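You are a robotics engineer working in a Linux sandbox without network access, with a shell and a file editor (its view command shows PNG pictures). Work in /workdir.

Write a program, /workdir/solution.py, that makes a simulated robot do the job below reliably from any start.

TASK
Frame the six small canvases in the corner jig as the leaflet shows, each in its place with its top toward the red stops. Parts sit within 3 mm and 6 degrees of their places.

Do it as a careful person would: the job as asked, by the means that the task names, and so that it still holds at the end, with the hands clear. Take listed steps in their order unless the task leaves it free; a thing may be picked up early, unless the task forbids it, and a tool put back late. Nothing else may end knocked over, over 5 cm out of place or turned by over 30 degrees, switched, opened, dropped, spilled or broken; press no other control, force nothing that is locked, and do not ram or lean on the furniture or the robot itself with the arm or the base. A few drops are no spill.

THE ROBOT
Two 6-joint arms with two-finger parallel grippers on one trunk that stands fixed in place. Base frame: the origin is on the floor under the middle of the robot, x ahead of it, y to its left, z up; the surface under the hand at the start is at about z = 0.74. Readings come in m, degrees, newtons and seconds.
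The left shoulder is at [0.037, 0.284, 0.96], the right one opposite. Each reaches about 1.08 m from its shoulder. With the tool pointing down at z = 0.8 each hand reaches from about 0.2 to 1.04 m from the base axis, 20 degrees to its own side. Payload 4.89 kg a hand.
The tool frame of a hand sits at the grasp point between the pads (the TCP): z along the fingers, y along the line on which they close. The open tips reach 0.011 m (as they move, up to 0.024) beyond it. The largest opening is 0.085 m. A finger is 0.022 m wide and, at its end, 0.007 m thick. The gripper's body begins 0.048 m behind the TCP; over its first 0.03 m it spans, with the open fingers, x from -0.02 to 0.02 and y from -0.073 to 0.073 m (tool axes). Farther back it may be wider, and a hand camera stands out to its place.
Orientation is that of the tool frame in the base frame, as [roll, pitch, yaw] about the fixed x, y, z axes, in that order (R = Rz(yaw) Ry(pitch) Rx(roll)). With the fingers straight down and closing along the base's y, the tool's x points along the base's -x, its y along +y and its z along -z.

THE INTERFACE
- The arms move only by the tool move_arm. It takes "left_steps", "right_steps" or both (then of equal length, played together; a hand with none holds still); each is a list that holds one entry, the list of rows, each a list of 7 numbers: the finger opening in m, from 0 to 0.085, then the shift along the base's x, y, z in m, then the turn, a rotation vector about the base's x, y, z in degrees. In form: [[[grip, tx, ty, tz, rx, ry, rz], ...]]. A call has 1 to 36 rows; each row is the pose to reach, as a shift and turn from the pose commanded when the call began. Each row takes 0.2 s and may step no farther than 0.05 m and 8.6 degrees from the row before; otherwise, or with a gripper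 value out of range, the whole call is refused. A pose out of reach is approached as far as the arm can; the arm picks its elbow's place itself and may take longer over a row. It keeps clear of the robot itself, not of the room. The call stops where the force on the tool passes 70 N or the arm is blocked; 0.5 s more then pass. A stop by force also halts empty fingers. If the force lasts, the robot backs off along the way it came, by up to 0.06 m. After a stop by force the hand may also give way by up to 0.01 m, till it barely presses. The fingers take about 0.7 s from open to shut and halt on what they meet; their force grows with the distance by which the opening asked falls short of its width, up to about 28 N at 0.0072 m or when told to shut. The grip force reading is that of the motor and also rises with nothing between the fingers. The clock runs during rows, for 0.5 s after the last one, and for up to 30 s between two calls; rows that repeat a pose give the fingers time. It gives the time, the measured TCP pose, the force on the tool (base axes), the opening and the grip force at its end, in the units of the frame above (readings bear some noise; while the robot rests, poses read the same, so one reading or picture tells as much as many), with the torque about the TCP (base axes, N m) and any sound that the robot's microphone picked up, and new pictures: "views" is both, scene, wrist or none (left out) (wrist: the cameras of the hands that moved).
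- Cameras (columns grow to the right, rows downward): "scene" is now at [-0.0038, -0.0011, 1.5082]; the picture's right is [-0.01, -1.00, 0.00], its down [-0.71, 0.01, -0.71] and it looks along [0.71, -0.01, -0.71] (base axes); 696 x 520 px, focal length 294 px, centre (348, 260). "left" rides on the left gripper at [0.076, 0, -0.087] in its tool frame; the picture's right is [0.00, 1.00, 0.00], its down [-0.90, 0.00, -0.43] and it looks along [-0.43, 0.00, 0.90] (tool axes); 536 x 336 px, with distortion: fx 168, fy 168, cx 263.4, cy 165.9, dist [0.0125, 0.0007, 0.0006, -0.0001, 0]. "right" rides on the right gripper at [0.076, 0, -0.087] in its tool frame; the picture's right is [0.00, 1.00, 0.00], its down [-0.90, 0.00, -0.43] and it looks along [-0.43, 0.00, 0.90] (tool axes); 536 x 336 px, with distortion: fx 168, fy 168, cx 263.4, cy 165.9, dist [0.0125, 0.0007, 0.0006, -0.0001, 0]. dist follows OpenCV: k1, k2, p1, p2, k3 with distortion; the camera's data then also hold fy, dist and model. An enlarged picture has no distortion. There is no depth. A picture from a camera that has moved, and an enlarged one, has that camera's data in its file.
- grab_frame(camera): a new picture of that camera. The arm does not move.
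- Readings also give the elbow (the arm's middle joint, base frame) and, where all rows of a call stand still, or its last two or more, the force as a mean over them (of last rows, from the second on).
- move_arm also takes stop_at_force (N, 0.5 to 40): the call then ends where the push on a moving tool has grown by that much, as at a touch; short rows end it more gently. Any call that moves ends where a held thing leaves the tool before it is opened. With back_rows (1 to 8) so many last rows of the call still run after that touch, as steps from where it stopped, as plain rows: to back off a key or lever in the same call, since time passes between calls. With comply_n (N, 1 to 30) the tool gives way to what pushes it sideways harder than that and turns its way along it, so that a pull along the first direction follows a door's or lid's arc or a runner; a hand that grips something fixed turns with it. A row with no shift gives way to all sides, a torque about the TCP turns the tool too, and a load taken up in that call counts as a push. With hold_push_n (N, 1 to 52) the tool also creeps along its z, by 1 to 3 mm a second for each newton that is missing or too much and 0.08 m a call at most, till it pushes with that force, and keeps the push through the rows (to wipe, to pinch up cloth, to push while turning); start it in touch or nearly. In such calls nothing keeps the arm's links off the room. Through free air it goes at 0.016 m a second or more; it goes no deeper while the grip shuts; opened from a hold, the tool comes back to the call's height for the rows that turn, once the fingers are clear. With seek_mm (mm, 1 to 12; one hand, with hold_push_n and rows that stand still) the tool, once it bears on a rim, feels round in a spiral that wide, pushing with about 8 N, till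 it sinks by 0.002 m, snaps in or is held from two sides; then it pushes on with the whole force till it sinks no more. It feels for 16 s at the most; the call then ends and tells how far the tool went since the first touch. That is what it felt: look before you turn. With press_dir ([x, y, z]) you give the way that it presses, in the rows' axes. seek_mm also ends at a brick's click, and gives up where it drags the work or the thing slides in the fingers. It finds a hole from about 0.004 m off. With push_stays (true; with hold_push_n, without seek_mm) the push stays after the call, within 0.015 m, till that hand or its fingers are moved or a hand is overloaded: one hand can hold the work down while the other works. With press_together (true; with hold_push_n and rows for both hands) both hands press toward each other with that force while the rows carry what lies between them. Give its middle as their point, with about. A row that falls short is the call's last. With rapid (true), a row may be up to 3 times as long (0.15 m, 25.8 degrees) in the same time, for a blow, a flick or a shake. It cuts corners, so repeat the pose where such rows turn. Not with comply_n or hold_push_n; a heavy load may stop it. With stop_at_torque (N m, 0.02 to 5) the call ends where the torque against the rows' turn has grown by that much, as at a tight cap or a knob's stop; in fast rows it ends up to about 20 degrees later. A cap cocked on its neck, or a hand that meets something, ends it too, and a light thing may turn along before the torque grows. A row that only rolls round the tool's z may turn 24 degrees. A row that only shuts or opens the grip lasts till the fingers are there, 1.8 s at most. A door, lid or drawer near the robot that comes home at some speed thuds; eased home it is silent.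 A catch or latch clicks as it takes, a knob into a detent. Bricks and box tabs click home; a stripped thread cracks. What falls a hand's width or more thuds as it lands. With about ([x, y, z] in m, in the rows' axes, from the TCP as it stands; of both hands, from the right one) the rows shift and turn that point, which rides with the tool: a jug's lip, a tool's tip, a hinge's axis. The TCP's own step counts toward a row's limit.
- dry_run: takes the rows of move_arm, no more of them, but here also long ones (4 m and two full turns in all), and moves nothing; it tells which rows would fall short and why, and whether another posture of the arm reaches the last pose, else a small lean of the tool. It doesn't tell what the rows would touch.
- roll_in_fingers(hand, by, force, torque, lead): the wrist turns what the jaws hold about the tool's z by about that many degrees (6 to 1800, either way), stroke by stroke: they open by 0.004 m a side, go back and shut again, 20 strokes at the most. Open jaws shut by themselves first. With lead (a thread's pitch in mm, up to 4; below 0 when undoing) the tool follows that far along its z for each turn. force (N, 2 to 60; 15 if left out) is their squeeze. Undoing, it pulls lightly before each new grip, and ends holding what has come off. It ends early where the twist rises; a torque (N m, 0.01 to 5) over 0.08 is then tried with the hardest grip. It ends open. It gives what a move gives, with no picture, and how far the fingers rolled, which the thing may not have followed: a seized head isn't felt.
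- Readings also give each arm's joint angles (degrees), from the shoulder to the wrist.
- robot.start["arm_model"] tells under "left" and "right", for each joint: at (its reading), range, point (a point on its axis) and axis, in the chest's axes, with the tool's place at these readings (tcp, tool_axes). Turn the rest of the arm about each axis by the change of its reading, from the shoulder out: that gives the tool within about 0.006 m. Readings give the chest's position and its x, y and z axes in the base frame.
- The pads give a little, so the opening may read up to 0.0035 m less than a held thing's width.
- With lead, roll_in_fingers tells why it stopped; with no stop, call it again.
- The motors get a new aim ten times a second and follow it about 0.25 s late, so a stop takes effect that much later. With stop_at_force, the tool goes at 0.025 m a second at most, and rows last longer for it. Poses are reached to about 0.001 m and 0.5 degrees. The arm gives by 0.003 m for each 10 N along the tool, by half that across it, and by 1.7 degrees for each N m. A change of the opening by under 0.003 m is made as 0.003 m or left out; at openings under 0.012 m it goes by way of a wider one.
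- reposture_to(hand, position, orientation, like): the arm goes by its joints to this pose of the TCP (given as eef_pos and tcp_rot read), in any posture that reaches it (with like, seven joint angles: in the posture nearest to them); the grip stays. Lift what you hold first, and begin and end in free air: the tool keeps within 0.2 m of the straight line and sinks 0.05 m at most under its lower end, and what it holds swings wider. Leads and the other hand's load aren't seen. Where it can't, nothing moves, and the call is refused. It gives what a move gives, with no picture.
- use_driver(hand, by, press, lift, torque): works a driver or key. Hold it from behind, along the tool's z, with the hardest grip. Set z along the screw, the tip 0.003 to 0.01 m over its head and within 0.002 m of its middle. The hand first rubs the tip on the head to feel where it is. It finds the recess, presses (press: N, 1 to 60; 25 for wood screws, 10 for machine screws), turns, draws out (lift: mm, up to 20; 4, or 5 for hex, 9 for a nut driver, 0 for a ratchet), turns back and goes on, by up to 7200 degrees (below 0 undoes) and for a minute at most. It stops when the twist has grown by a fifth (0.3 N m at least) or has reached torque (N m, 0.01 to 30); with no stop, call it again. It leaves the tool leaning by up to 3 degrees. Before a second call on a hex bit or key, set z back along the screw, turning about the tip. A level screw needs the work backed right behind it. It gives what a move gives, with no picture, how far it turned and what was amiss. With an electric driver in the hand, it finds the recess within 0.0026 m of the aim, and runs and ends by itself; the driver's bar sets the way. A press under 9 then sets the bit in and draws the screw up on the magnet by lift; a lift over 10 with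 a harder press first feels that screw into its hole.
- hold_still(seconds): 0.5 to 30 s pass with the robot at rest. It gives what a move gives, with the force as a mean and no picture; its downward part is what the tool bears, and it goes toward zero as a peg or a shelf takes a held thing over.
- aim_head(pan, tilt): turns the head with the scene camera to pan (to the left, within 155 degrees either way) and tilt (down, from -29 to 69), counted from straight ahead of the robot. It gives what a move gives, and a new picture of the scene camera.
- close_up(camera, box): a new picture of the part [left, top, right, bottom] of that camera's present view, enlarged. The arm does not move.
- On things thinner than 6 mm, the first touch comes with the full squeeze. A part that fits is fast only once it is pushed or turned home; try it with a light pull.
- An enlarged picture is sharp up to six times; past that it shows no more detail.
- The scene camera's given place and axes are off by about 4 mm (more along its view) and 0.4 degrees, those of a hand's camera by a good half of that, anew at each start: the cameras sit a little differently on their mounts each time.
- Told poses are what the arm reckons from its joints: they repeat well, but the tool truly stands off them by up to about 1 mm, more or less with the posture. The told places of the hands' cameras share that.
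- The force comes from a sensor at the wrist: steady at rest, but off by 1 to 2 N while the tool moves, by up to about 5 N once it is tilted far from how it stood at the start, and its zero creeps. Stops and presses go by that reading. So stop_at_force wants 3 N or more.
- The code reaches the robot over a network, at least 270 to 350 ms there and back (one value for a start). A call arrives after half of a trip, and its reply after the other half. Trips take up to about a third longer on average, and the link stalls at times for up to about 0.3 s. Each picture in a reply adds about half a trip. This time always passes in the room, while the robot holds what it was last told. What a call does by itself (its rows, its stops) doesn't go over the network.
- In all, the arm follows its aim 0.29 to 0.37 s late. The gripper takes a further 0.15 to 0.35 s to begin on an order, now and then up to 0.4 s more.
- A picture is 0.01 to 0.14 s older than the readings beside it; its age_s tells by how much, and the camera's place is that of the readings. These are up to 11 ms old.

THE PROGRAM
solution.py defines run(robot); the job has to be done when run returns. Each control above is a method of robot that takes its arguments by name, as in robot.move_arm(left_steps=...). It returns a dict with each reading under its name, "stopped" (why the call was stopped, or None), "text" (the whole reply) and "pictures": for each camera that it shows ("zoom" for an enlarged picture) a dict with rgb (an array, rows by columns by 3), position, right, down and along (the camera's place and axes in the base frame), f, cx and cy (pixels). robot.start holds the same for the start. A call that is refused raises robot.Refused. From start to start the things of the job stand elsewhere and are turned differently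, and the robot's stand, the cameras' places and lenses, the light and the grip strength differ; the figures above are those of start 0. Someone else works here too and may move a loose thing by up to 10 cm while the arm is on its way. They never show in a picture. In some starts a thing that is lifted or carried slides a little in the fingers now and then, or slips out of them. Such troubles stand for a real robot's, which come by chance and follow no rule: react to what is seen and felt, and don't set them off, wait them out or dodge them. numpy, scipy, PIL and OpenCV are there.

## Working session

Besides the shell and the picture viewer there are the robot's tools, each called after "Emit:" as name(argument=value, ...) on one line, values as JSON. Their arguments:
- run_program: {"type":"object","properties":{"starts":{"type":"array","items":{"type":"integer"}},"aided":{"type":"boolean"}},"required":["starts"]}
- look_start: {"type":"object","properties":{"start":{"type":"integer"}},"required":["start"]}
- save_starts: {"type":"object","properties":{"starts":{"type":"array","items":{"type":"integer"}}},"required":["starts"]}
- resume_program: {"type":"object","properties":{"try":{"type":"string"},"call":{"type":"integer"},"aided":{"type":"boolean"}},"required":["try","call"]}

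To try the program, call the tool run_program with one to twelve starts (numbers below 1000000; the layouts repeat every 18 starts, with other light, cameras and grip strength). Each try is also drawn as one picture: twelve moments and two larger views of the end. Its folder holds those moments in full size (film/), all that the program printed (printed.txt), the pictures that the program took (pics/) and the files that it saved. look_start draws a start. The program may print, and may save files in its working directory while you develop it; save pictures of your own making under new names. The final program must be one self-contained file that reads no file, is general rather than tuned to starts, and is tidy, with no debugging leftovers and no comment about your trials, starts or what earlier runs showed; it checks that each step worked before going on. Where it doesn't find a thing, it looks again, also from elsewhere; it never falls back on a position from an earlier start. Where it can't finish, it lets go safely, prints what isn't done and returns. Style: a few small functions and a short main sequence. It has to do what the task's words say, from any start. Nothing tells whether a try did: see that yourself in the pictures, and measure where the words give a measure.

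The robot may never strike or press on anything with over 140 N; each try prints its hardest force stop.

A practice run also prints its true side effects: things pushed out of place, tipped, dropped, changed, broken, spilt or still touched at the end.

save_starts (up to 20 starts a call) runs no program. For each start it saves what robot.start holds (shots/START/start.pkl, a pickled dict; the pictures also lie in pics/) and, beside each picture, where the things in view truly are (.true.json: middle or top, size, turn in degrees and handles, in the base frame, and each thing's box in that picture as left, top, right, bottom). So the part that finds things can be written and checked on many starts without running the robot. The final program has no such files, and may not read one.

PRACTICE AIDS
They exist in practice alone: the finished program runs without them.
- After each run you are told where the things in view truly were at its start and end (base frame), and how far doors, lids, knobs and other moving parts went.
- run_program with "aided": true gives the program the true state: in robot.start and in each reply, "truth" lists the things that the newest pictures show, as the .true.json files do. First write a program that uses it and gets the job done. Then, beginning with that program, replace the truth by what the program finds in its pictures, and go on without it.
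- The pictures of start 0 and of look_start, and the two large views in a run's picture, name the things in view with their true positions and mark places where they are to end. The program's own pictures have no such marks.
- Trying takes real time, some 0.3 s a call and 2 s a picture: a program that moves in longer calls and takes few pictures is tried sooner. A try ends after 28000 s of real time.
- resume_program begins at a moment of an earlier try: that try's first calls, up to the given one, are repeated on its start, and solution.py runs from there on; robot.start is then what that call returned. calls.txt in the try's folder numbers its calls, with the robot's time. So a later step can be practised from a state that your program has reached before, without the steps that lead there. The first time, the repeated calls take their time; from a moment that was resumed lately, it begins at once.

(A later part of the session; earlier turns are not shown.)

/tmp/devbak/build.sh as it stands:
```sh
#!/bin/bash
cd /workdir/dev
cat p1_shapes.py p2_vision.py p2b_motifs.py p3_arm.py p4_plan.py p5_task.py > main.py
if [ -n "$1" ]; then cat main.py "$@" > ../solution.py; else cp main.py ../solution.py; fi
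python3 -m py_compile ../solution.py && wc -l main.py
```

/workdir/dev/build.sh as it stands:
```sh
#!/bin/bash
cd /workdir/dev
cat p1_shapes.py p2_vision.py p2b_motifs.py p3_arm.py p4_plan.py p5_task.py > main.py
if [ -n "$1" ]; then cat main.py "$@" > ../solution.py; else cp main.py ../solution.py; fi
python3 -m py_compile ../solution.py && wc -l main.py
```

Emit:
run_program(starts=[124,125,126], aided=true)

```text
start 124: the program ran to its end; ended at 1511 s after 582 calls; force stops 0; side effects: none; picture: runs/048_start124/film.png
truly, at the start (base frame, m): long frame bar middle [0.597, -0.043, 0.752], turned -85.0 degrees; short frame bar middle [0.705, 0.139, 0.752], turned -4.0 degrees; long frame bar middle [0.715, -0.305, 0.752], turned -3.0 degrees; short frame bar middle [0.715, -0.371, 0.752], turned 0.0 degrees; bow tie key middle [0.603, -0.243, 0.747], turned 73.0 degrees; bow tie key middle [0.806, -0.554, 0.747], turned 48.0 degrees; bow tie key middle [0.682, 0.329, 0.747], turned -66.0 degrees; bow tie key middle [0.597, 0.289, 0.747], turned 157.0 degrees; mounting batten middle [0.722, 0.436, 0.748], turned -153.0 degrees; mounting batten middle [0.693, -0.452, 0.748], turned 2.0 degrees; dandelion canvas middle [0.982, -0.511, 0.751], turned 30.0 degrees; zebra canvas middle [0.946, -0.339, 0.748], turned -102.0 degrees; ladybird canvas middle [0.788, 0.274, 0.751], turned 73.0 degrees; leopard canvas middle [1.073, 0.365, 0.748], turned 60.0 degrees; ginkgo canvas middle [0.881, -0.434, 0.748], turned -79.0 degrees; knot canvas middle [0.913, 0.269, 0.75], turned -7.0 degrees
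truly, at the end (base frame, m): long frame bar middle [0.686, -0.105, 0.761], turned -90.0 degrees; short frame bar middle [0.765, -0.01, 0.761], turned 180.0 degrees; long frame bar middle [0.844, -0.105, 0.761], turned 90.0 degrees; short frame bar middle [0.766, -0.2, 0.761], turned 0.0 degrees; bow tie key middle [0.691, -0.192, 0.764], turned -159.0 degrees; bow tie key middle [0.694, -0.018, 0.756], turned -135.0 degrees; bow tie key middle [0.836, -0.018, 0.756], turned 135.0 degrees; mounting batten middle [0.722, 0.436, 0.748], turned -153.0 degrees; mounting batten middle [0.693, -0.452, 0.748], turned 2.0 degrees; dandelion canvas middle [0.982, -0.511, 0.751], turned 30.0 degrees; zebra canvas middle [0.946, -0.339, 0.748], turned -102.0 degrees; ladybird canvas middle [0.788, 0.274, 0.751], turned 73.0 degrees; leopard canvas middle [1.073, 0.365, 0.748], turned 60.0 degrees; ginkgo canvas middle [0.881, -0.434, 0.748], turned -79.0 degrees; knot canvas middle [0.913, 0.269, 0.75], turned -7.0 degrees; teal t-shirt middle [0.722, 0.624, 0.766], its own corners (two of the hem, then the upper outer ends) [[0.74, 0.616, 0.741], [0.706, 0.675, 0.741], [0.684, 0.711, 0.745], [0.788, 0.551, 0.741]], the middle of its top edge [0.722, 0.739, 0.741], 24% lying open
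76.   6.] yaw 135.0/14 tilt 0/116
   fit208 STRAY bow tie key 0.47 at [0.903, 0.237, 0.757] around [0.93, 0.09] truth [0.836, -0.018, 0.756] off [ 66. 256.   8.] yaw 135.0/75 tilt 0/6
   fit209 look_again 0.20 [-4.2 -8.3 -0.2|-4.1 -1.5 8.7] f583
   fit210 look_again 0.19 [2.3 1.4 -0.0|0.0 0.0 -1.8] f583
   fit211 STRAY bow tie key 0.21 at [0.656, -0.087, 0.75] around [0.63, 0.09] truth [0.694, -0.018, 0.756] off [-38. -69.   2.] yaw -135.0/98 tilt 0/0
   fit212 STRAY bow tie key 0.37 at [0.775, 0.272, 0.761] around [0.78, 0.24] truth [0.836, -0.018, 0.756] off [-63. 298.   5.] yaw 135.0/13 tilt 0/90
   fit213 look_again 0.34 [1.0 -0.3 -0.8|1.0 -2.0 -0.5] f708
   fit214 look_again 0.21 [-0.1 -6.5 0.0|-0.9 -0.0 0.0] f708
   fit215 STRAY bow tie key 0.42 at [0.906, 0.261, 0.762] around [0.93, 0.24] truth [0.836, -0.018, 0.756] off [ 77. 282.   6.] yaw 135.0/-69 tilt 0/90
   fit216 look_again 0.40 [-1.2 -8.3 -1.0|-2.7 0.1 -0.9] f716
   fit217 look_again 0.38 [-0.1 1.4 -8.5|-7.4 -0.0 -0.0] f716
   fit218 STRAY bow tie key 0.15 at [0.677, 0.226, 0.74] around [0.63, 0.24] truth [0.694, -0.018, 0.756] off [-19. 244.  -9.] yaw -135.0/-10 tilt 0/18
   fit219 STRAY bow tie key 0.36 at [1.066, 0.349, 0.76] around [1.08, 0.24] truth [0.836, -0.018, 0.756] off [237. 365.   2.] yaw 135.0/72 tilt 0/104
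   fit220 look_again 0.26 [-0.3 0.6 1.1|1.7 -6.4 5.7] f665
   fit221 look_again 0.28 [-3.9 -0.3 3.0|0.0 5.3 -0.0] f665
   fit222 STRAY bow tie key 0.34 at [0.801, 0.282, 0.755] around [0.78, 0.39] truth [0.836, -0.018, 0.756] off [-32. 301.   6.] yaw 135.0/145 tilt 0/25
   fit223 STRAY bow tie key 0.40 at [1.057, 0.366, 0.764] around [0.93, 0.39] truth [0.836, -0.018, 0.756] off [214. 385.  10.] yaw 135.0/160 tilt 0/68
Traceback (most recent call last):
  File "solution.py", line 1317, in search_near
    look_again(bench, kind, at)
    ~~~~~~~~~~^^^^^^^^^^^^^^^^^
  File "solution.py", line 1298, in look_again
    view = arm.look(box_around(guess, kind, 0.02))
  File "solution.py", line 810, in look
    self.note(self.robot.hold_still(seconds=0.5))
              ~~~~~~~~~~~~~~~~~~~~~^^^^^^^^^^^^^
  File "solution.py", line 1603, in f
    if DBG['t']-s.start['t']>DBG.get('cap',2600) and name!='aim_head': raise RuntimeError('time cap')
                                                                       ^^^^^^^^^^^^^^^^^^^^^^^^^^^^^^
RuntimeError: time cap
VERDICT [('bow tie key', [0.691, -0.192, 0.764], -159.0)] worst 1.4
JIG [0.7663, -0.1051, 0.7489] 0.05 t 1510.7 cpu 498

start 125: the program ran to its end; ended at 1195 s after 459 calls; force stops 0; side effects: none; picture: runs/048_start125/film.png
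truly, at the start (base frame, m): long frame bar middle [0.591, 0.079, 0.752], turned 9.0 degrees; short frame bar middle [0.543, 0.178, 0.752], turned 8.0 degrees; long frame bar middle [0.625, -0.291, 0.752], turned 173.0 degrees; short frame bar middle [0.594, -0.367, 0.752], turned 0.0 degrees; bow tie key middle [0.452, -0.491, 0.747], turned 170.0 degrees; bow tie key middle [0.705, -0.536, 0.747], turned -42.0 degrees; bow tie key middle [0.679, 0.278, 0.747], turned 48.0 degrees; bow tie key middle [0.654, 0.328, 0.747], turned -71.0 degrees; mounting batten middle [0.472, 0.376, 0.748], turned 86.0 degrees; mounting batten middle [0.612, -0.445, 0.748], turned 5.0 degrees; dandelion canvas middle [0.802, -0.498, 0.751], turned -70.0 degrees; zebra canvas middle [0.827, -0.392, 0.748], turned -42.0 degrees; ladybird canvas middle [0.758, 0.303, 0.751], turned -54.0 degrees; leopard canvas middle [0.619, 0.422, 0.748], turned 133.0 degrees; ginkgo canvas middle [0.53, -0.54, 0.748], turned -66.0 degrees; knot canvas middle [0.81, 0.197, 0.75], turned 92.0 degrees
truly, at the end (base frame, m): long frame bar middle [0.536, -0.105, 0.761], turned -90.0 degrees; short frame bar middle [0.615, -0.01, 0.761], turned -180.0 degrees; long frame bar middle [0.694, -0.105, 0.761], turned 90.0 degrees; short frame bar middle [0.615, -0.2, 0.761], turned 0.0 degrees; bow tie key middle [0.452, -0.491, 0.747], turned 170.0 degrees; bow tie key middle [0.705, -0.536, 0.747], turned -42.0 degrees; bow tie key middle [0.686, -0.026, 0.762], turned -121.0 degrees; bow tie key middle [0.654, 0.328, 0.747], turned -71.0 degrees; mounting batten middle [0.472, 0.376, 0.748], turned 86.0 degrees; mounting batten middle [0.612, -0.445, 0.748], turned 5.0 degrees; dandelion canvas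 middle [0.802, -0.498, 0.751], turned -70.0 degrees; zebra canvas middle [0.827, -0.392, 0.748], turned -42.0 degrees; ladybird canvas middle [0.758, 0.303, 0.751], turned -54.0 degrees; leopard canvas middle [0.619, 0.422, 0.748], turned 133.0 degrees; ginkgo canvas middle [0.53, -0.54, 0.748], turned -66.0 degrees; knot canvas middle [0.81, 0.197, 0.75], turned 92.0 degrees
                                                                                                                                                                                                                                                                                                                                                                                                                                                                                                                                                                                                                                                                                                                                                                                                                                                                                                                                                                                                                                                                                                                                                                                                                                                                                                                                                                                                                                                                                                                                                                                                                                                                                                                                                                                                                                                                                                                                                                                                                                                                                                    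                                                                                                                                                                                                                                                                                                                                                                                                                                                                                              .

start 126: the program ran to its end; ended at 1511 s after 588 calls; force stops 0; side effects: none; picture: runs/048_start126/film.png
truly, at the start (base frame, m): long frame bar middle [0.71, 0.083, 0.752], turned 7.0 degrees; short frame bar middle [0.673, 0.181, 0.752], turned 174.0 degrees; long frame bar middle [0.689, -0.301, 0.752], turned 0.0 degrees; short frame bar middle [0.681, -0.373, 0.752], turned 176.0 degrees; bow tie key middle [0.615, -0.209, 0.747], turned 29.0 degrees; bow tie key middle [0.993, -0.44, 0.747], turned -18.0 degrees; bow tie key middle [0.823, 0.147, 0.747], turned -176.0 degrees; bow tie key middle [0.88, 0.119, 0.747], turned -103.0 degrees; mounting batten middle [0.696, 0.382, 0.748], turned 143.0 degrees; mounting batten middle [0.717, -0.462, 0.748], turned 11.0 degrees; dandelion canvas middle [0.946, -0.51, 0.751], turned -99.0 degrees; zebra canvas middle [0.881, -0.336, 0.748], turned -103.0 degrees; ladybird canvas middle [0.976, 0.234, 0.751], turned -10.0 degrees; leopard canvas middle [0.939, 0.361, 0.748], turned 149.0 degrees; ginkgo canvas middle [0.895, -0.432, 0.748], turned -87.0 degrees; knot canvas middle [0.867, 0.262, 0.75], turned 72.0 degrees
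truly, at the end (base frame, m): long frame bar middle [0.686, -0.105, 0.761], turned -90.0 degrees; short frame bar middle [0.765, -0.2, 0.761], turned 0.0 degrees; long frame bar middle [0.844, -0.106, 0.761], turned 90.0 degrees; short frame bar middle [0.765, -0.01, 0.761], turned 180.0 degrees; bow tie key middle [0.836, -0.193, 0.756], turned 45.0 degrees; bow tie key middle [0.694, -0.018, 0.756], turned 46.0 degrees; bow tie key middle [0.843, -0.015, 0.763], turned -179.0 degrees; bow tie key middle [0.694, -0.192, 0.756], turned -45.0 degrees; mounting batten middle [0.696, 0.382, 0.748], turned 143.0 degrees; mounting batten middle [0.717, -0.462, 0.748], turned 11.0 degrees; dandelion canvas middle [0.946, -0.51, 0.751], turned -99.0 degrees; zebra canvas middle [0.881, -0.336, 0.748], turned -103.0 degrees; ladybird canvas middle [0.976, 0.234, 0.751], turned -10.0 degrees; leopard canvas middle [0.939, 0.361, 0.748], turned 149.0 degrees; ginkgo canvas middle [0.895, -0.432, 0.748], turned -87.0 degrees; knot canvas middle [0.867, 0.262, 0.75], turned 72.0 degrees
0.1 0.1 1.1|0.0 0.0 -0.2] f688
t1419 #540 bow tie key right from [0.805, -0.291] w 13.6 lean 0 skew 0 cant 0 to [-0.071, 0.087]  
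   fit217 sight 0.70 [0.1 -0.2 0.1|0.0 0.0 0.1] f832
   #545 guard 6 z 0.7723 [0.2, -0.3, 0.1]  
   jaws 13.3 asked 0.0 F 32.6
   fit218 measure_hold 0.70 [-0.1 -0.6 -0.1|0.3 0.7 -0.0] f387
   fit219 measure_hold 0.72 [-0.1 -0.4 0.1|1.2 1.0 -0.1] f387
   fit220 measure_seat 0.63 [0.5 -0.3 0.1|0.0 0.0 0.1] f387
   fit221 measure_seat 0.63 [0.3 0.3 0.1|0.0 0.0 0.0] f387
   fit222 measure_hold 0.67 [0.0 -0.0 0.1|-0.0 0.1 0.2] f672
   fit223 measure_hold 0.67 [0.1 -0.0 0.1|-0.0 0.1 0.2] f672
   #556 guard 8 z 0.7953 [0.4, -0.4, 0.1]  
   #557 guard 12 z 0.7880 [-2.1, 1.3, 10.3]  
   #558 SEEK None z 0.7820 [0.6, 0.0, 0.3]  it sank and bears again, or is held fro ['the right tool went since the first touch: [-0.0006, -0.0004, -0.0058]']
   #563 guard 8 z 0.7884 [-1.4, -1.1, 6.3]  
   PRESS -0.7 put_in
   fit224 sits 0.72 [0.0 0.0 0.4|0.0 0.0 0.9] f774
   fit225 sits 0.72 [-0.9 0.9 0.0|4.0 1.4 1.0] f774
t1461 #567 bow tie key left from [0.832, 0.239] w 24 lean 45 skew -10 cant 6 to [0.04, 0.215] STAGE 
   fit226 sight 0.18 [19.3 -9.5 -0.0|0.0 0.0 12.1] f947
   SETBACK the bow tie key is not where it was seen
Setback: the bow tie key is not where it was seen
   fit227 inspect 0.85 [0.2 -0.4 -0.3|0.0 0.0 0.0] f223
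   fit228 sits 0.70 [-0.4 -0.1 0.9|0.0 0.0 -0.6] f820
   fit229 sits 0.72 [-0.4 0.6 2.0|-0.1 -0.0 -0.5] f820
   fit230 sits 0.77 [0.3 -0.5 0.3|0.0 0.0 1.0] f654
   fit231 sits 0.79 [0.2 -0.3 0.7|0.4 1.0 0.6] f654
   fit232 sits 0.78 [0.2 0.4 0.8|0.0 0.0 0.1] f646
   fit233 sits 0.80 [0.0 0.1 1.3|-0.1 1.1 0.4] f646
   stock 8 missing ['bow tie key'] 0.06
Traceback (most recent call last):
  File "solution.py", line 1338, in take_stock
    look_again(bench, part.kind, part.at)
    ~~~~~~~~~~^^^^^^^^^^^^^^^^^^^^^^^^^^^
  File "solution.py", line 1298, in look_again
    view = arm.look(box_around(guess, kind, 0.02))
  File "solution.py", line 810, in look
    self.note(self.robot.hold_still(seconds=0.5))
              ~~~~~~~~~~~~~~~~~~~~~^^^^^^^^^^^^^
  File "solution.py", line 1603, in f
    if DBG['t']-s.start['t']>DBG.get('cap',2600) and name!='aim_head': raise RuntimeError('time cap')
                                                                       ^^^^^^^^^^^^^^^^^^^^^^^^^^^^^^
RuntimeError: time cap
VERDICT [('bow tie key', [0.843, -0.015, 0.763], -179.0)] worst 1.3
JIG [0.7652, -0.1063, 0.7498] 0.03 t 1511.0 cpu 452
```

```bash
cd /workdir/dev && ./build.sh && wc -l /workdir/solution.py
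```

```text
1588 main.py
1588 /workdir/solution.py
```

```bash
cd /workdir && cat dev/p5_task.py
```

```text
# ---------------------------------------------------------------- looking

def box_around(at, kind, margin):
    low, high = kind.shape.corners.min(0) - margin, kind.shape.corners.max(0) + margin
    return apply(at, list(itertools.product(*zip(low, high))))


def table_view(bench):
    corners = itertools.product(*zip(np.r_[bench.low - 0.03, TABLE_Z], np.r_[bench.high + 0.02, TABLE_Z + 0.03]))
    return View(stitch(bench.head.enlarge(np.array(list(corners)), tiles=3)), bench.head.mount)


def measure(view, kind, guess, span, least, blockers=()):
    at, score = fit_level(view, kind.shape, guess, span, blockers)
    if score < least:
        raise Setback(f"the {kind.name} is not seen where it should be")
    return at


def check_hand_camera(bench, arm):
    """Checks the camera by the hand's own fingers, held over the jig, and then measures the jig with it."""
    arm.move(tool_pose(apply(bench.jig, (-0.05, 0, 0.08)), 0))
    pads = Shape(*finger_pads(arm.opening), spacing=1)
    view = arm.look(apply(arm.tool, pads.corners * 1.15))
    view.blockers = []
    arm.camera.calibrate(view, pads, arm.tool, leeway(6, 6, 6, rz=0.8))
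    bench.jig = measure(arm.look(box_around(bench.jig, JIG, 0.01)), JIG, bench.jig, leeway(25, 25, 1, rz=2), 0.4)
    arm.move(arm.home)


def set_up(bench):
    """Finds the table, the jig and the leaflet, and checks the three cameras."""
    for arm in bench.arms:
        arm.move(arm.home)
    picture = bench.robot.aim_head(pan=-4, tilt=46)["pictures"]["scene"]
    bench.head = Camera(bench.robot, "scene", picture)
    bench.low, bench.high = find_table(bench.head.whole)
    overview = table_view(bench)
    bench.jig = find_jig(overview, bench.low, bench.high)
    for arm in bench.arms:
        check_hand_camera(bench, arm)
    bench.head.calibrate(overview, JIG.shape, bench.jig, leeway(0, 0, 8, 1.5, 1.5, 1.2))
    bench.low, bench.high = find_table(overview)
    behind_jig = pose(*bench.jig[:2, 3], TABLE_Z) @ pose(0.16)
    bench.leaflet = fit(View(picture, bench.head.mount), LEAFLET, behind_jig, leeway(60, 130, rz=8))[0]
    bench.relief = relief_of(bench)


def read_top(view, part):
    """Weighs which end of a canvas is its top; tells whether its pose had to be turned round."""
    if part.motif in (None, SYMMETRIC_MOTIF):
        return False
    part.top_evidence -= np.diff(likeness(view, part.at, part.motif))[0]
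    if part.top_evidence > -0.01:
        return False
    part.at, part.top_evidence = part.at @ pose(yaw=180), -part.top_evidence
    return True


def enter(bench, view, parts):
    """Adds newly found parts to the known ones. A canvas counts only if it shows a motif that is still missing."""
    canvases = [part for part in parts if part.kind is CANVAS]
    motifs = [motif for motif in MOTIFS if all(part.motif != motif for part in bench.parts)]
    scores = np.array([likeness(view, part.at, motif).max() for part in canvases for motif in motifs])
    scores = scores.reshape(len(canvases), len(motifs))
    for i, j in zip(*optimize.linear_sum_assignment(-scores)):
        if scores[i, j] > 0.2:
            canvases[i].motif = motifs[j]
            read_top(view, canvases[i])
    for part in parts:
        if part.motif or part.kind is not CANVAS:
            part.seat = next((seat for seat in bench.empty(SEATS) if seat.takes(part)
                              and any(map(part.lies_as, seat.goals(bench.jig)))), None)
            bench.parts.append(part)


def look_down_on(bench, point):
    """Brings a hand's camera over a point; gives that arm, or None if neither gets there."""
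    obstacles = Obstacles(bench)
    for lean, yaw, arm in itertools.product((0, -15, -30, -45, 15), (0, 40, -40, 80, -80), bench.arms[::-1]):
        tool = tool_pose(point, yaw, lean) @ pose(-0.045, 0, -0.12)
        if obstacles.allow(arm, tool, 0.085, 0.03) and arm.reaches(raised(tool, HOVER)):
            travel(bench, arm, tool, 0.085)
            return arm
    return None


def settle(bench, view, kind, guess):
    """The pose near the guess in which a part lies, level or leaning, and its credence."""
    obstacles, others = Obstacles(bench), bench.solids(guess)
    leaning = fit(view, kind.shape, guess, leeway(5, 5, 5, 8, 8, 6), others)
    level = fit_level(view, kind.shape, obstacles.laid_down(kind, leaning[0]), leeway(8, 8, 1, rz=6), others)
    at, score = likelier(level, leaning)
    return at, obstacles.could_rest(kind, at) * credence(view, kind, at, score) - 0.06 * bench.doubts(at)


def is_bare_socket(bench, part):
    """A bare socket looks much like a key in it, so what seems to be a seated key is pressed to find its height."""
    for seat in bench.sockets() if part.kind is KEY else ():
        for _, arm, hold, goal, *_ in seating_moves(Obstacles(bench), part, seat):
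            if distance(goal, part.at) < 0.007 and angle_between(goal, part.at) < 15:
                travel(bench, arm, raised(goal @ hold.tool, HOVER), hold.opening)
                height = press_key(arm, goal)
                part.at = raised(goal, height)
                return height < BELOW_KEY
    return False


def look_again(bench, kind, guess):
    """Looks down on a pose and, if a part lies there, enters it in the pose that fits best from near by."""
    if arm := look_down_on(bench, guess[:3, 3]):
        view = arm.look(box_around(guess, kind, 0.02))
        at, score = settle(bench, view, kind, guess)
        if score > 0.52:
            other = find_stray(view.without(bench.solids(at)), kind, at[:3, 3], Obstacles(bench).could_rest)[0]
            if overlap(footprint(kind.shape, at), footprint(kind.shape, other)) > 0.15:
                at = likelier((at, score), settle(bench, view, kind, other))[0]
            if not is_bare_socket(bench, part := Part(kind, at)):
                enter(bench, view, [part])


def search_near(bench, point):
    """Looks for the missing parts around a point, in whatever way they lie."""
    for kind in bench.missing():
        if arm := look_down_on(bench, point):
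            half = 0.1 + kind.shape.corners[:, 0].max()
            view = arm.look(point + np.c_[rectangle(half, half), np.zeros(4)])
            known = bench.solids(pose(*point), reach=0.4)
            at, score = find_stray(view.without(known), kind, point, Obstacles(bench).could_rest)
            if score > 0.35:
                look_again(bench, kind, at)


def survey(bench):
    """Finds the missing parts that the head camera shows on the table."""
    park(bench, bench.arms)
    view = table_view(bench)
    view.blockers = [(LEAFLET_SHADE, bench.leaflet)]
    finder = Finder(view, bench.low - 0.02, bench.high + 0.02)
    taken = [footprint(JIG.shape, bench.jig), footprint(LEAFLET_SHADE, bench.leaflet)]
    found = find_parts(view, finder, bench.missing(), taken)
    enter(bench, view, [Part(kind, at) for kind, at in found if not bench.doubts(at)])


def take_stock(bench):
    """Finds the loose parts anew. What the head camera does not show, the hands' cameras look for: where it
    last lay, in the sockets, then where a hand last worked, and from there outward all over the table."""
    earlier, bench.parts = bench.loose(), [part for part in bench.parts if part.seat]
    survey(bench)
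    for part in earlier + [Part(KEY, seat.goals(bench.jig)[0]) for seat in bench.sockets()]:
        if part.kind in bench.missing() and Obstacles(bench).could_rest(part.kind, part.at):
            look_again(bench, part.kind, part.at)
    start = bench.jig[:2, 3] if bench.last_place is None else bench.last_place
    grid = itertools.product(*[np.arange(low + 0.07, high, 0.15) for low, high in zip(bench.low, bench.high)])
    for place in sorted([start, *grid], key=lambda place: np.linalg.norm(place - start)):
        search_near(bench, np.r_[place, TABLE_Z])


def sits(bench, arm, part, goal):
    """Measures a part that ought to lie at the goal; tells whether it does."""
    view, others = arm.look(box_around(goal, part.kind, 0.015)), bench.solids(goal, part)
    spans = leeway(4, 4, 1, rz=4), leeway(4, 4, 6, 3, 3, 4)
    part.at, score = likelier(*[fit(view, part.kind.shape, goal, span, others) for span in spans])
    read_top(view, part)
    return score > 0.35 and part.lies_as(goal)


def inspect(bench):
    """Looks over the parts in the frame that nothing else pins down; those that no longer sit count as loose."""
    pinned = [support for seat in SEATS if bench.in_seat(seat) for support in seat.supports]
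    parts = [part for part in bench.parts if part.seat and part.seat not in pinned]
    if parts and (arm := look_down_on(bench, apply(bench.jig, (0, 0, 0.01)))):
        view = arm.look(box_around(bench.jig, JIG, 0.01))
        jig = measure(view, JIG, bench.jig, leeway(5, 5, 1, rz=1), 0.25, bench.solids(bench.jig)[1:])
        for part in parts:
            goal = min(part.seat.goals(jig), key=lambda goal: angle_between(goal, part.at))
            shown = view.shows(apply(goal, part.kind.shape.points), bench.solids(goal, part)).mean()
            if shown > 0.6 and not sits(bench, arm, part, goal):
                part.seat = None


def measure_seat(bench, view, move, held):
    """Where the part belongs, going by how the parts that carry it lie now."""
    if not move.seat.supports:
        others = [*bench.solids(bench.jig, move.part)[1:], held]
        return measure(view, JIG, bench.jig, leeway(3, 3, 0.5, rz=0.5), 0.25, others) @ inv(bench.jig) @ move.goal
    shifts = []
    for support in map(bench.in_seat, move.seat.supports):
        others = [*bench.solids(support.at, support, move.part), held]
        at, score = fit(view, support.kind.shape, support.at, leeway(3, 3, 0.5, rz=1), others)
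        nominal = min(support.seat.goals(bench.jig), key=lambda goal: angle_between(goal, at))
        if score > 0.25:
            shifts.append(untwist(inv(move.goal) @ at @ inv(nominal) @ move.goal))
    if not shifts:
        raise Setback(f"the seat of the {move.seat.name} is not seen")
    return move.goal @ twist(np.mean(shifts, 0))


def measure_hold(arm, view):
    """Notes how the part sits in the fingers, in which it may have slid."""
    kind, in_hand = arm.load.part.kind, arm.load.in_hand
    tips = inv(in_hand) @ pose(z=tip_reach(arm.opening) - 4 * MM)
    spans = leeway(4, 1, 1, 0.5, 2, 4 if kind is KEY else 1.5), leeway(10, 1, 8, 2, 15, 4)
    at, score = likelier(*[fit(view, kind.gripped, arm.tool @ in_hand, span, pivot=tips) for span in spans])
    if score < 0.42 or is_off_lengthwise(view, kind, at):
        raise Setback(f"the {kind.name} is not seen in the fingers")
    arm.load = arm.load._replace(in_hand=inv(arm.tool) @ at)


# ---------------------------------------------------------------- handling

def park(bench, arms):
    for arm in arms:
        if distance(arm.tool, arm.home) > 0.02:
            arm.move(*route(Obstacles(bench), arm, arm.home))


def travel(bench, arm, goal, opening=None):
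    """Takes the tool to the goal, with the other arm out of the way."""
    park(bench, [other for other in bench.arms if other is not arm])
    arm.asked = opening or arm.asked
    arm.move(*route(Obstacles(bench, arm.load and arm.load.part), arm, goal))


def sight(bench, move):
    """Measures the part from above its hold; tells whether the move is still good."""
    arm, part, hold = move.arm, move.part, move.hold
    travel(bench, arm, raised(part.at @ hold.tool, HOVER), hold.opening)
    view = arm.look(box_around(part.at, part.kind, 0.012))
    span = leeway(10, 10, 1, rz=25 if part.kind is KEY else 6) if part.is_level else leeway(6, 6, 6, 6, 6, 6)
    at, score = fit_level(view, part.kind.shape, part.at, span, bench.solids(part.at, part))
    if score < (0.45 if part.is_level else 0.3) or is_off_lengthwise(view, part.kind, at):
        bench.mistaken.append(part.at)
        raise Setback(f"the {part.kind.name} is not where it was seen")
    part.at = at
    return not read_top(view, part) and Obstacles(bench, part).allow(arm, at @ hold.tool, hold.opening, 0)


def backed_off(tool, by, across):
    """The tool moved upward along the faces that lie across this direction."""
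    return pose(*unit([0, 0, 1] - across * across[2]) * by) @ tool


def take_up(bench, move):
    arm, part, hold = move.arm, move.part, move.hold
    grasp = part.at @ hold.tool
    arm.move(backed_off(grasp, 0.028, (part.at @ hold.shut)[:3, 1]))
    if arm.feel(grasp, stride=0.005, force=6):
        raise Setback("the fingers met something")
    arm.move(grasp)
    arm.load = Load(part, inv(hold.shut) @ hold.tool @ inv(arm.tool) @ part.at, hold.opening)
    arm.grip((hold.grip.width - part.kind.squeeze) * MM)
    if not hold.grip.width * MM - 0.005 < arm.opening < hold.opening - 0.004:
        let_go(arm, hold.opening)
        raise Setback(f"the {part.kind.name} was not gripped")
    arm.move(raised(arm.tool, CARRY), stride=0.008)


def let_go(arm, opening):
    arm.load = None
    arm.set_jaws(opening)
    clear = backed_off(arm.tool, HOVER / 2, arm.tool[:3, 1])
    arm.move(clear, raised(clear, HOVER / 2), stride=0.012)


def lower(bench, arm, goal):
    """Carries the load to the goal and lowers it till it bears."""
    tool = goal @ inv(arm.load.in_hand)
    travel(bench, arm, raised(tool, CARRY))
    for _ in range(2):
        if (arm.tool - tool)[2, 3] > 4 * MM:
            arm.feel(raised(tool, -0.002), stride=0.004, force=4)


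def set_down(bench, move):
    arm, part = move.arm, move.part
    lower(bench, arm, move.goal)
    part.at = Obstacles(bench, part).laid_down(part.kind, move.goal)
    let_go(arm, move.hold.opening)
    view = arm.look(box_around(part.at, part.kind, 0.015))
    span = leeway(12, 12, 1, rz=abs(move.hold.skew) + 10)
    part.at = measure(view, part.kind, part.at, span, 0.45, bench.solids(part.at, part))


def line_up(bench, move):
    """Brings the part over its seat, measures both in one picture, and gives the seat's exact pose."""
    arm, part, goal = move.arm, move.part, move.goal
    travel(bench, arm, raised(goal, HOVER) @ inv(arm.load.in_hand))
    aside, obstacles = {KEY: 0.03, CANVAS: 0.05}.get(part.kind, 0), Obstacles(bench, part)
    places = [raised(goal, 0.04) @ inv(arm.load.in_hand) @ pose(-share * aside) for share in (1, 0.6, 0.3, 0)]
    arm.move(next((tool for tool in places if obstacles.allow(arm, tool, arm.opening, 0.008)), places[-1]))
    view = arm.look(np.vstack([box_around(goal, part.kind, 0.025), box_around(arm.held(), part.kind, 0.01)]))
    measure_hold(arm, view)
    return measure_seat(bench, view, move, (part.kind.shape, arm.held()))


def insert(arm, goal, seat):
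    """Lowers the part into its seat; where it bears on a rim, it is felt into place."""
    way = [(2.5, 28), (2.5, 13.5), (0, 13)] if seat.kind is SHORT_BAR else [(0, 28), (0, 14)]
    stations = [goal @ pose(0, out * MM, up * MM) for out, up in way] + [raised(goal, seat.drop - 1.5 * MM)]
    arm.move(stations[0] @ inv(arm.load.in_hand))
    measure_hold(arm, arm.look(box_around(arm.held(), seat.kind, 0.01)))
    tools = [at @ inv(arm.load.in_hand) for at in stations]
    arm.feel(*tools[:-1], stride=0.004, force=8)
    arm.feel(tools[-1], stride=0.002, force=12)
    if 3.5 * MM < (arm.tool - tools[-1])[2, 3] < 12 * MM:
        arm.play([arm.tool] * 2, hold_push_n=8, seek_mm=3)
    if (arm.tool - tools[-1])[2, 3] > 5 * MM:
        raise Setback(f"the {seat.name} does not go in")


def press_key(arm, goal):
    """Presses a key with the shut fingers; gives the height, above the top of a seated key, at which they rest."""
    touch = tool_pose(apply(goal, (0, 0, 15 * MM + tip_reach(0))), yaw_of(arm.tool) + 180)
    opening = arm.asked
    arm.set_jaws(0)
    arm.move(raised(touch, 0.012))
    for force in (8, 12, 16):
        arm.feel(raised(touch, -force * 0.5 * MM), stride=0.003, force=force)
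        if abs(height := (arm.tool - touch)[2, 3]) < 2 * MM:
            break
    arm.move(raised(touch, 0.02))
    arm.asked = opening + 0.01
    arm.move(raised(touch, HOVER))
    return height


def put_in(bench, move):
    arm, part, seat = move.arm, move.part, move.seat
    goal = line_up(bench, move)
    insert(arm, goal, seat)
    part.at = goal
    let_go(arm, release_opening(move.hold))
    if part.kind is KEY and not BELOW_KEY < press_key(arm, goal) < 2 * MM:
        raise Setback("the key is not felt in its socket")
    if not sits(bench, arm, part, goal):
        raise Setback(f"the {seat.name} does not sit right")
    part.at, part.seat = goal, seat


def take_back(bench, arm):
    """Lowers the load where it was taken or, if there is no way, right where it is."""
    try:
        lower(bench, arm, arm.load.part.at)
    except Setback:
        arm.feel(raised(arm.tool, TABLE_Z - arm.tool[2, 3]), stride=0.005, force=4)


def withdraw(bench):
    """Takes back whatever a hand may still hold, lets go of it there, and parks both arms."""
    for arm in bench.arms:
        if arm.tool[2, 3] < TABLE_Z + 0.075:
            arm.play(arm.path([arm.tool, raised(arm.tool, 0.03)], 0.01))
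        if arm.load:
            if arm.is_holding():
                take_back(bench, arm)
            let_go(arm, arm.load.opening)
    park(bench, bench.arms)


def assemble(bench):
    """Makes move after move. Each counts as a miss until it has worked."""
    for _ in range(4 * len(SEATS)):
        if not bench.empty(SEATS):
            return
        move = next_move(bench)
        bench.misses += [move.part.at @ move.hold.tool, move.goal @ move.hold.shut]
        try:
            if sight(bench, move):
                take_up(bench, move)
                (put_in if move.seat else set_down)(bench, move)
                del bench.misses[-2:]
        finally:
            bench.last_place = move.arm.tool[:2, 3]


def attempt(bench):
    if bench.relief is None:
        set_up(bench)
    withdraw(bench)
    inspect(bench)
    take_stock(bench)
    assemble(bench)
    inspect(bench)


def carry_out(step, bench):
    try:
        step(bench)
    except (Setback, bench.robot.Refused) as setback:
        print("Setback:", setback)


def run(robot):
    bench, attempts = Bench(robot), Counter()
    while (still_empty := len(bench.empty(SEATS))) and attempts[still_empty] < ATTEMPTS and not bench.is_late():
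        attempts[still_empty] += 1
        carry_out(attempt, bench)
    if bench.relief is not None:
        carry_out(withdraw, bench)
    undone = [seat.name for seat in bench.empty(SEATS)]
    print("Not in the frame: " + ", ".join(undone) if undone else "All six canvases are framed.")
```

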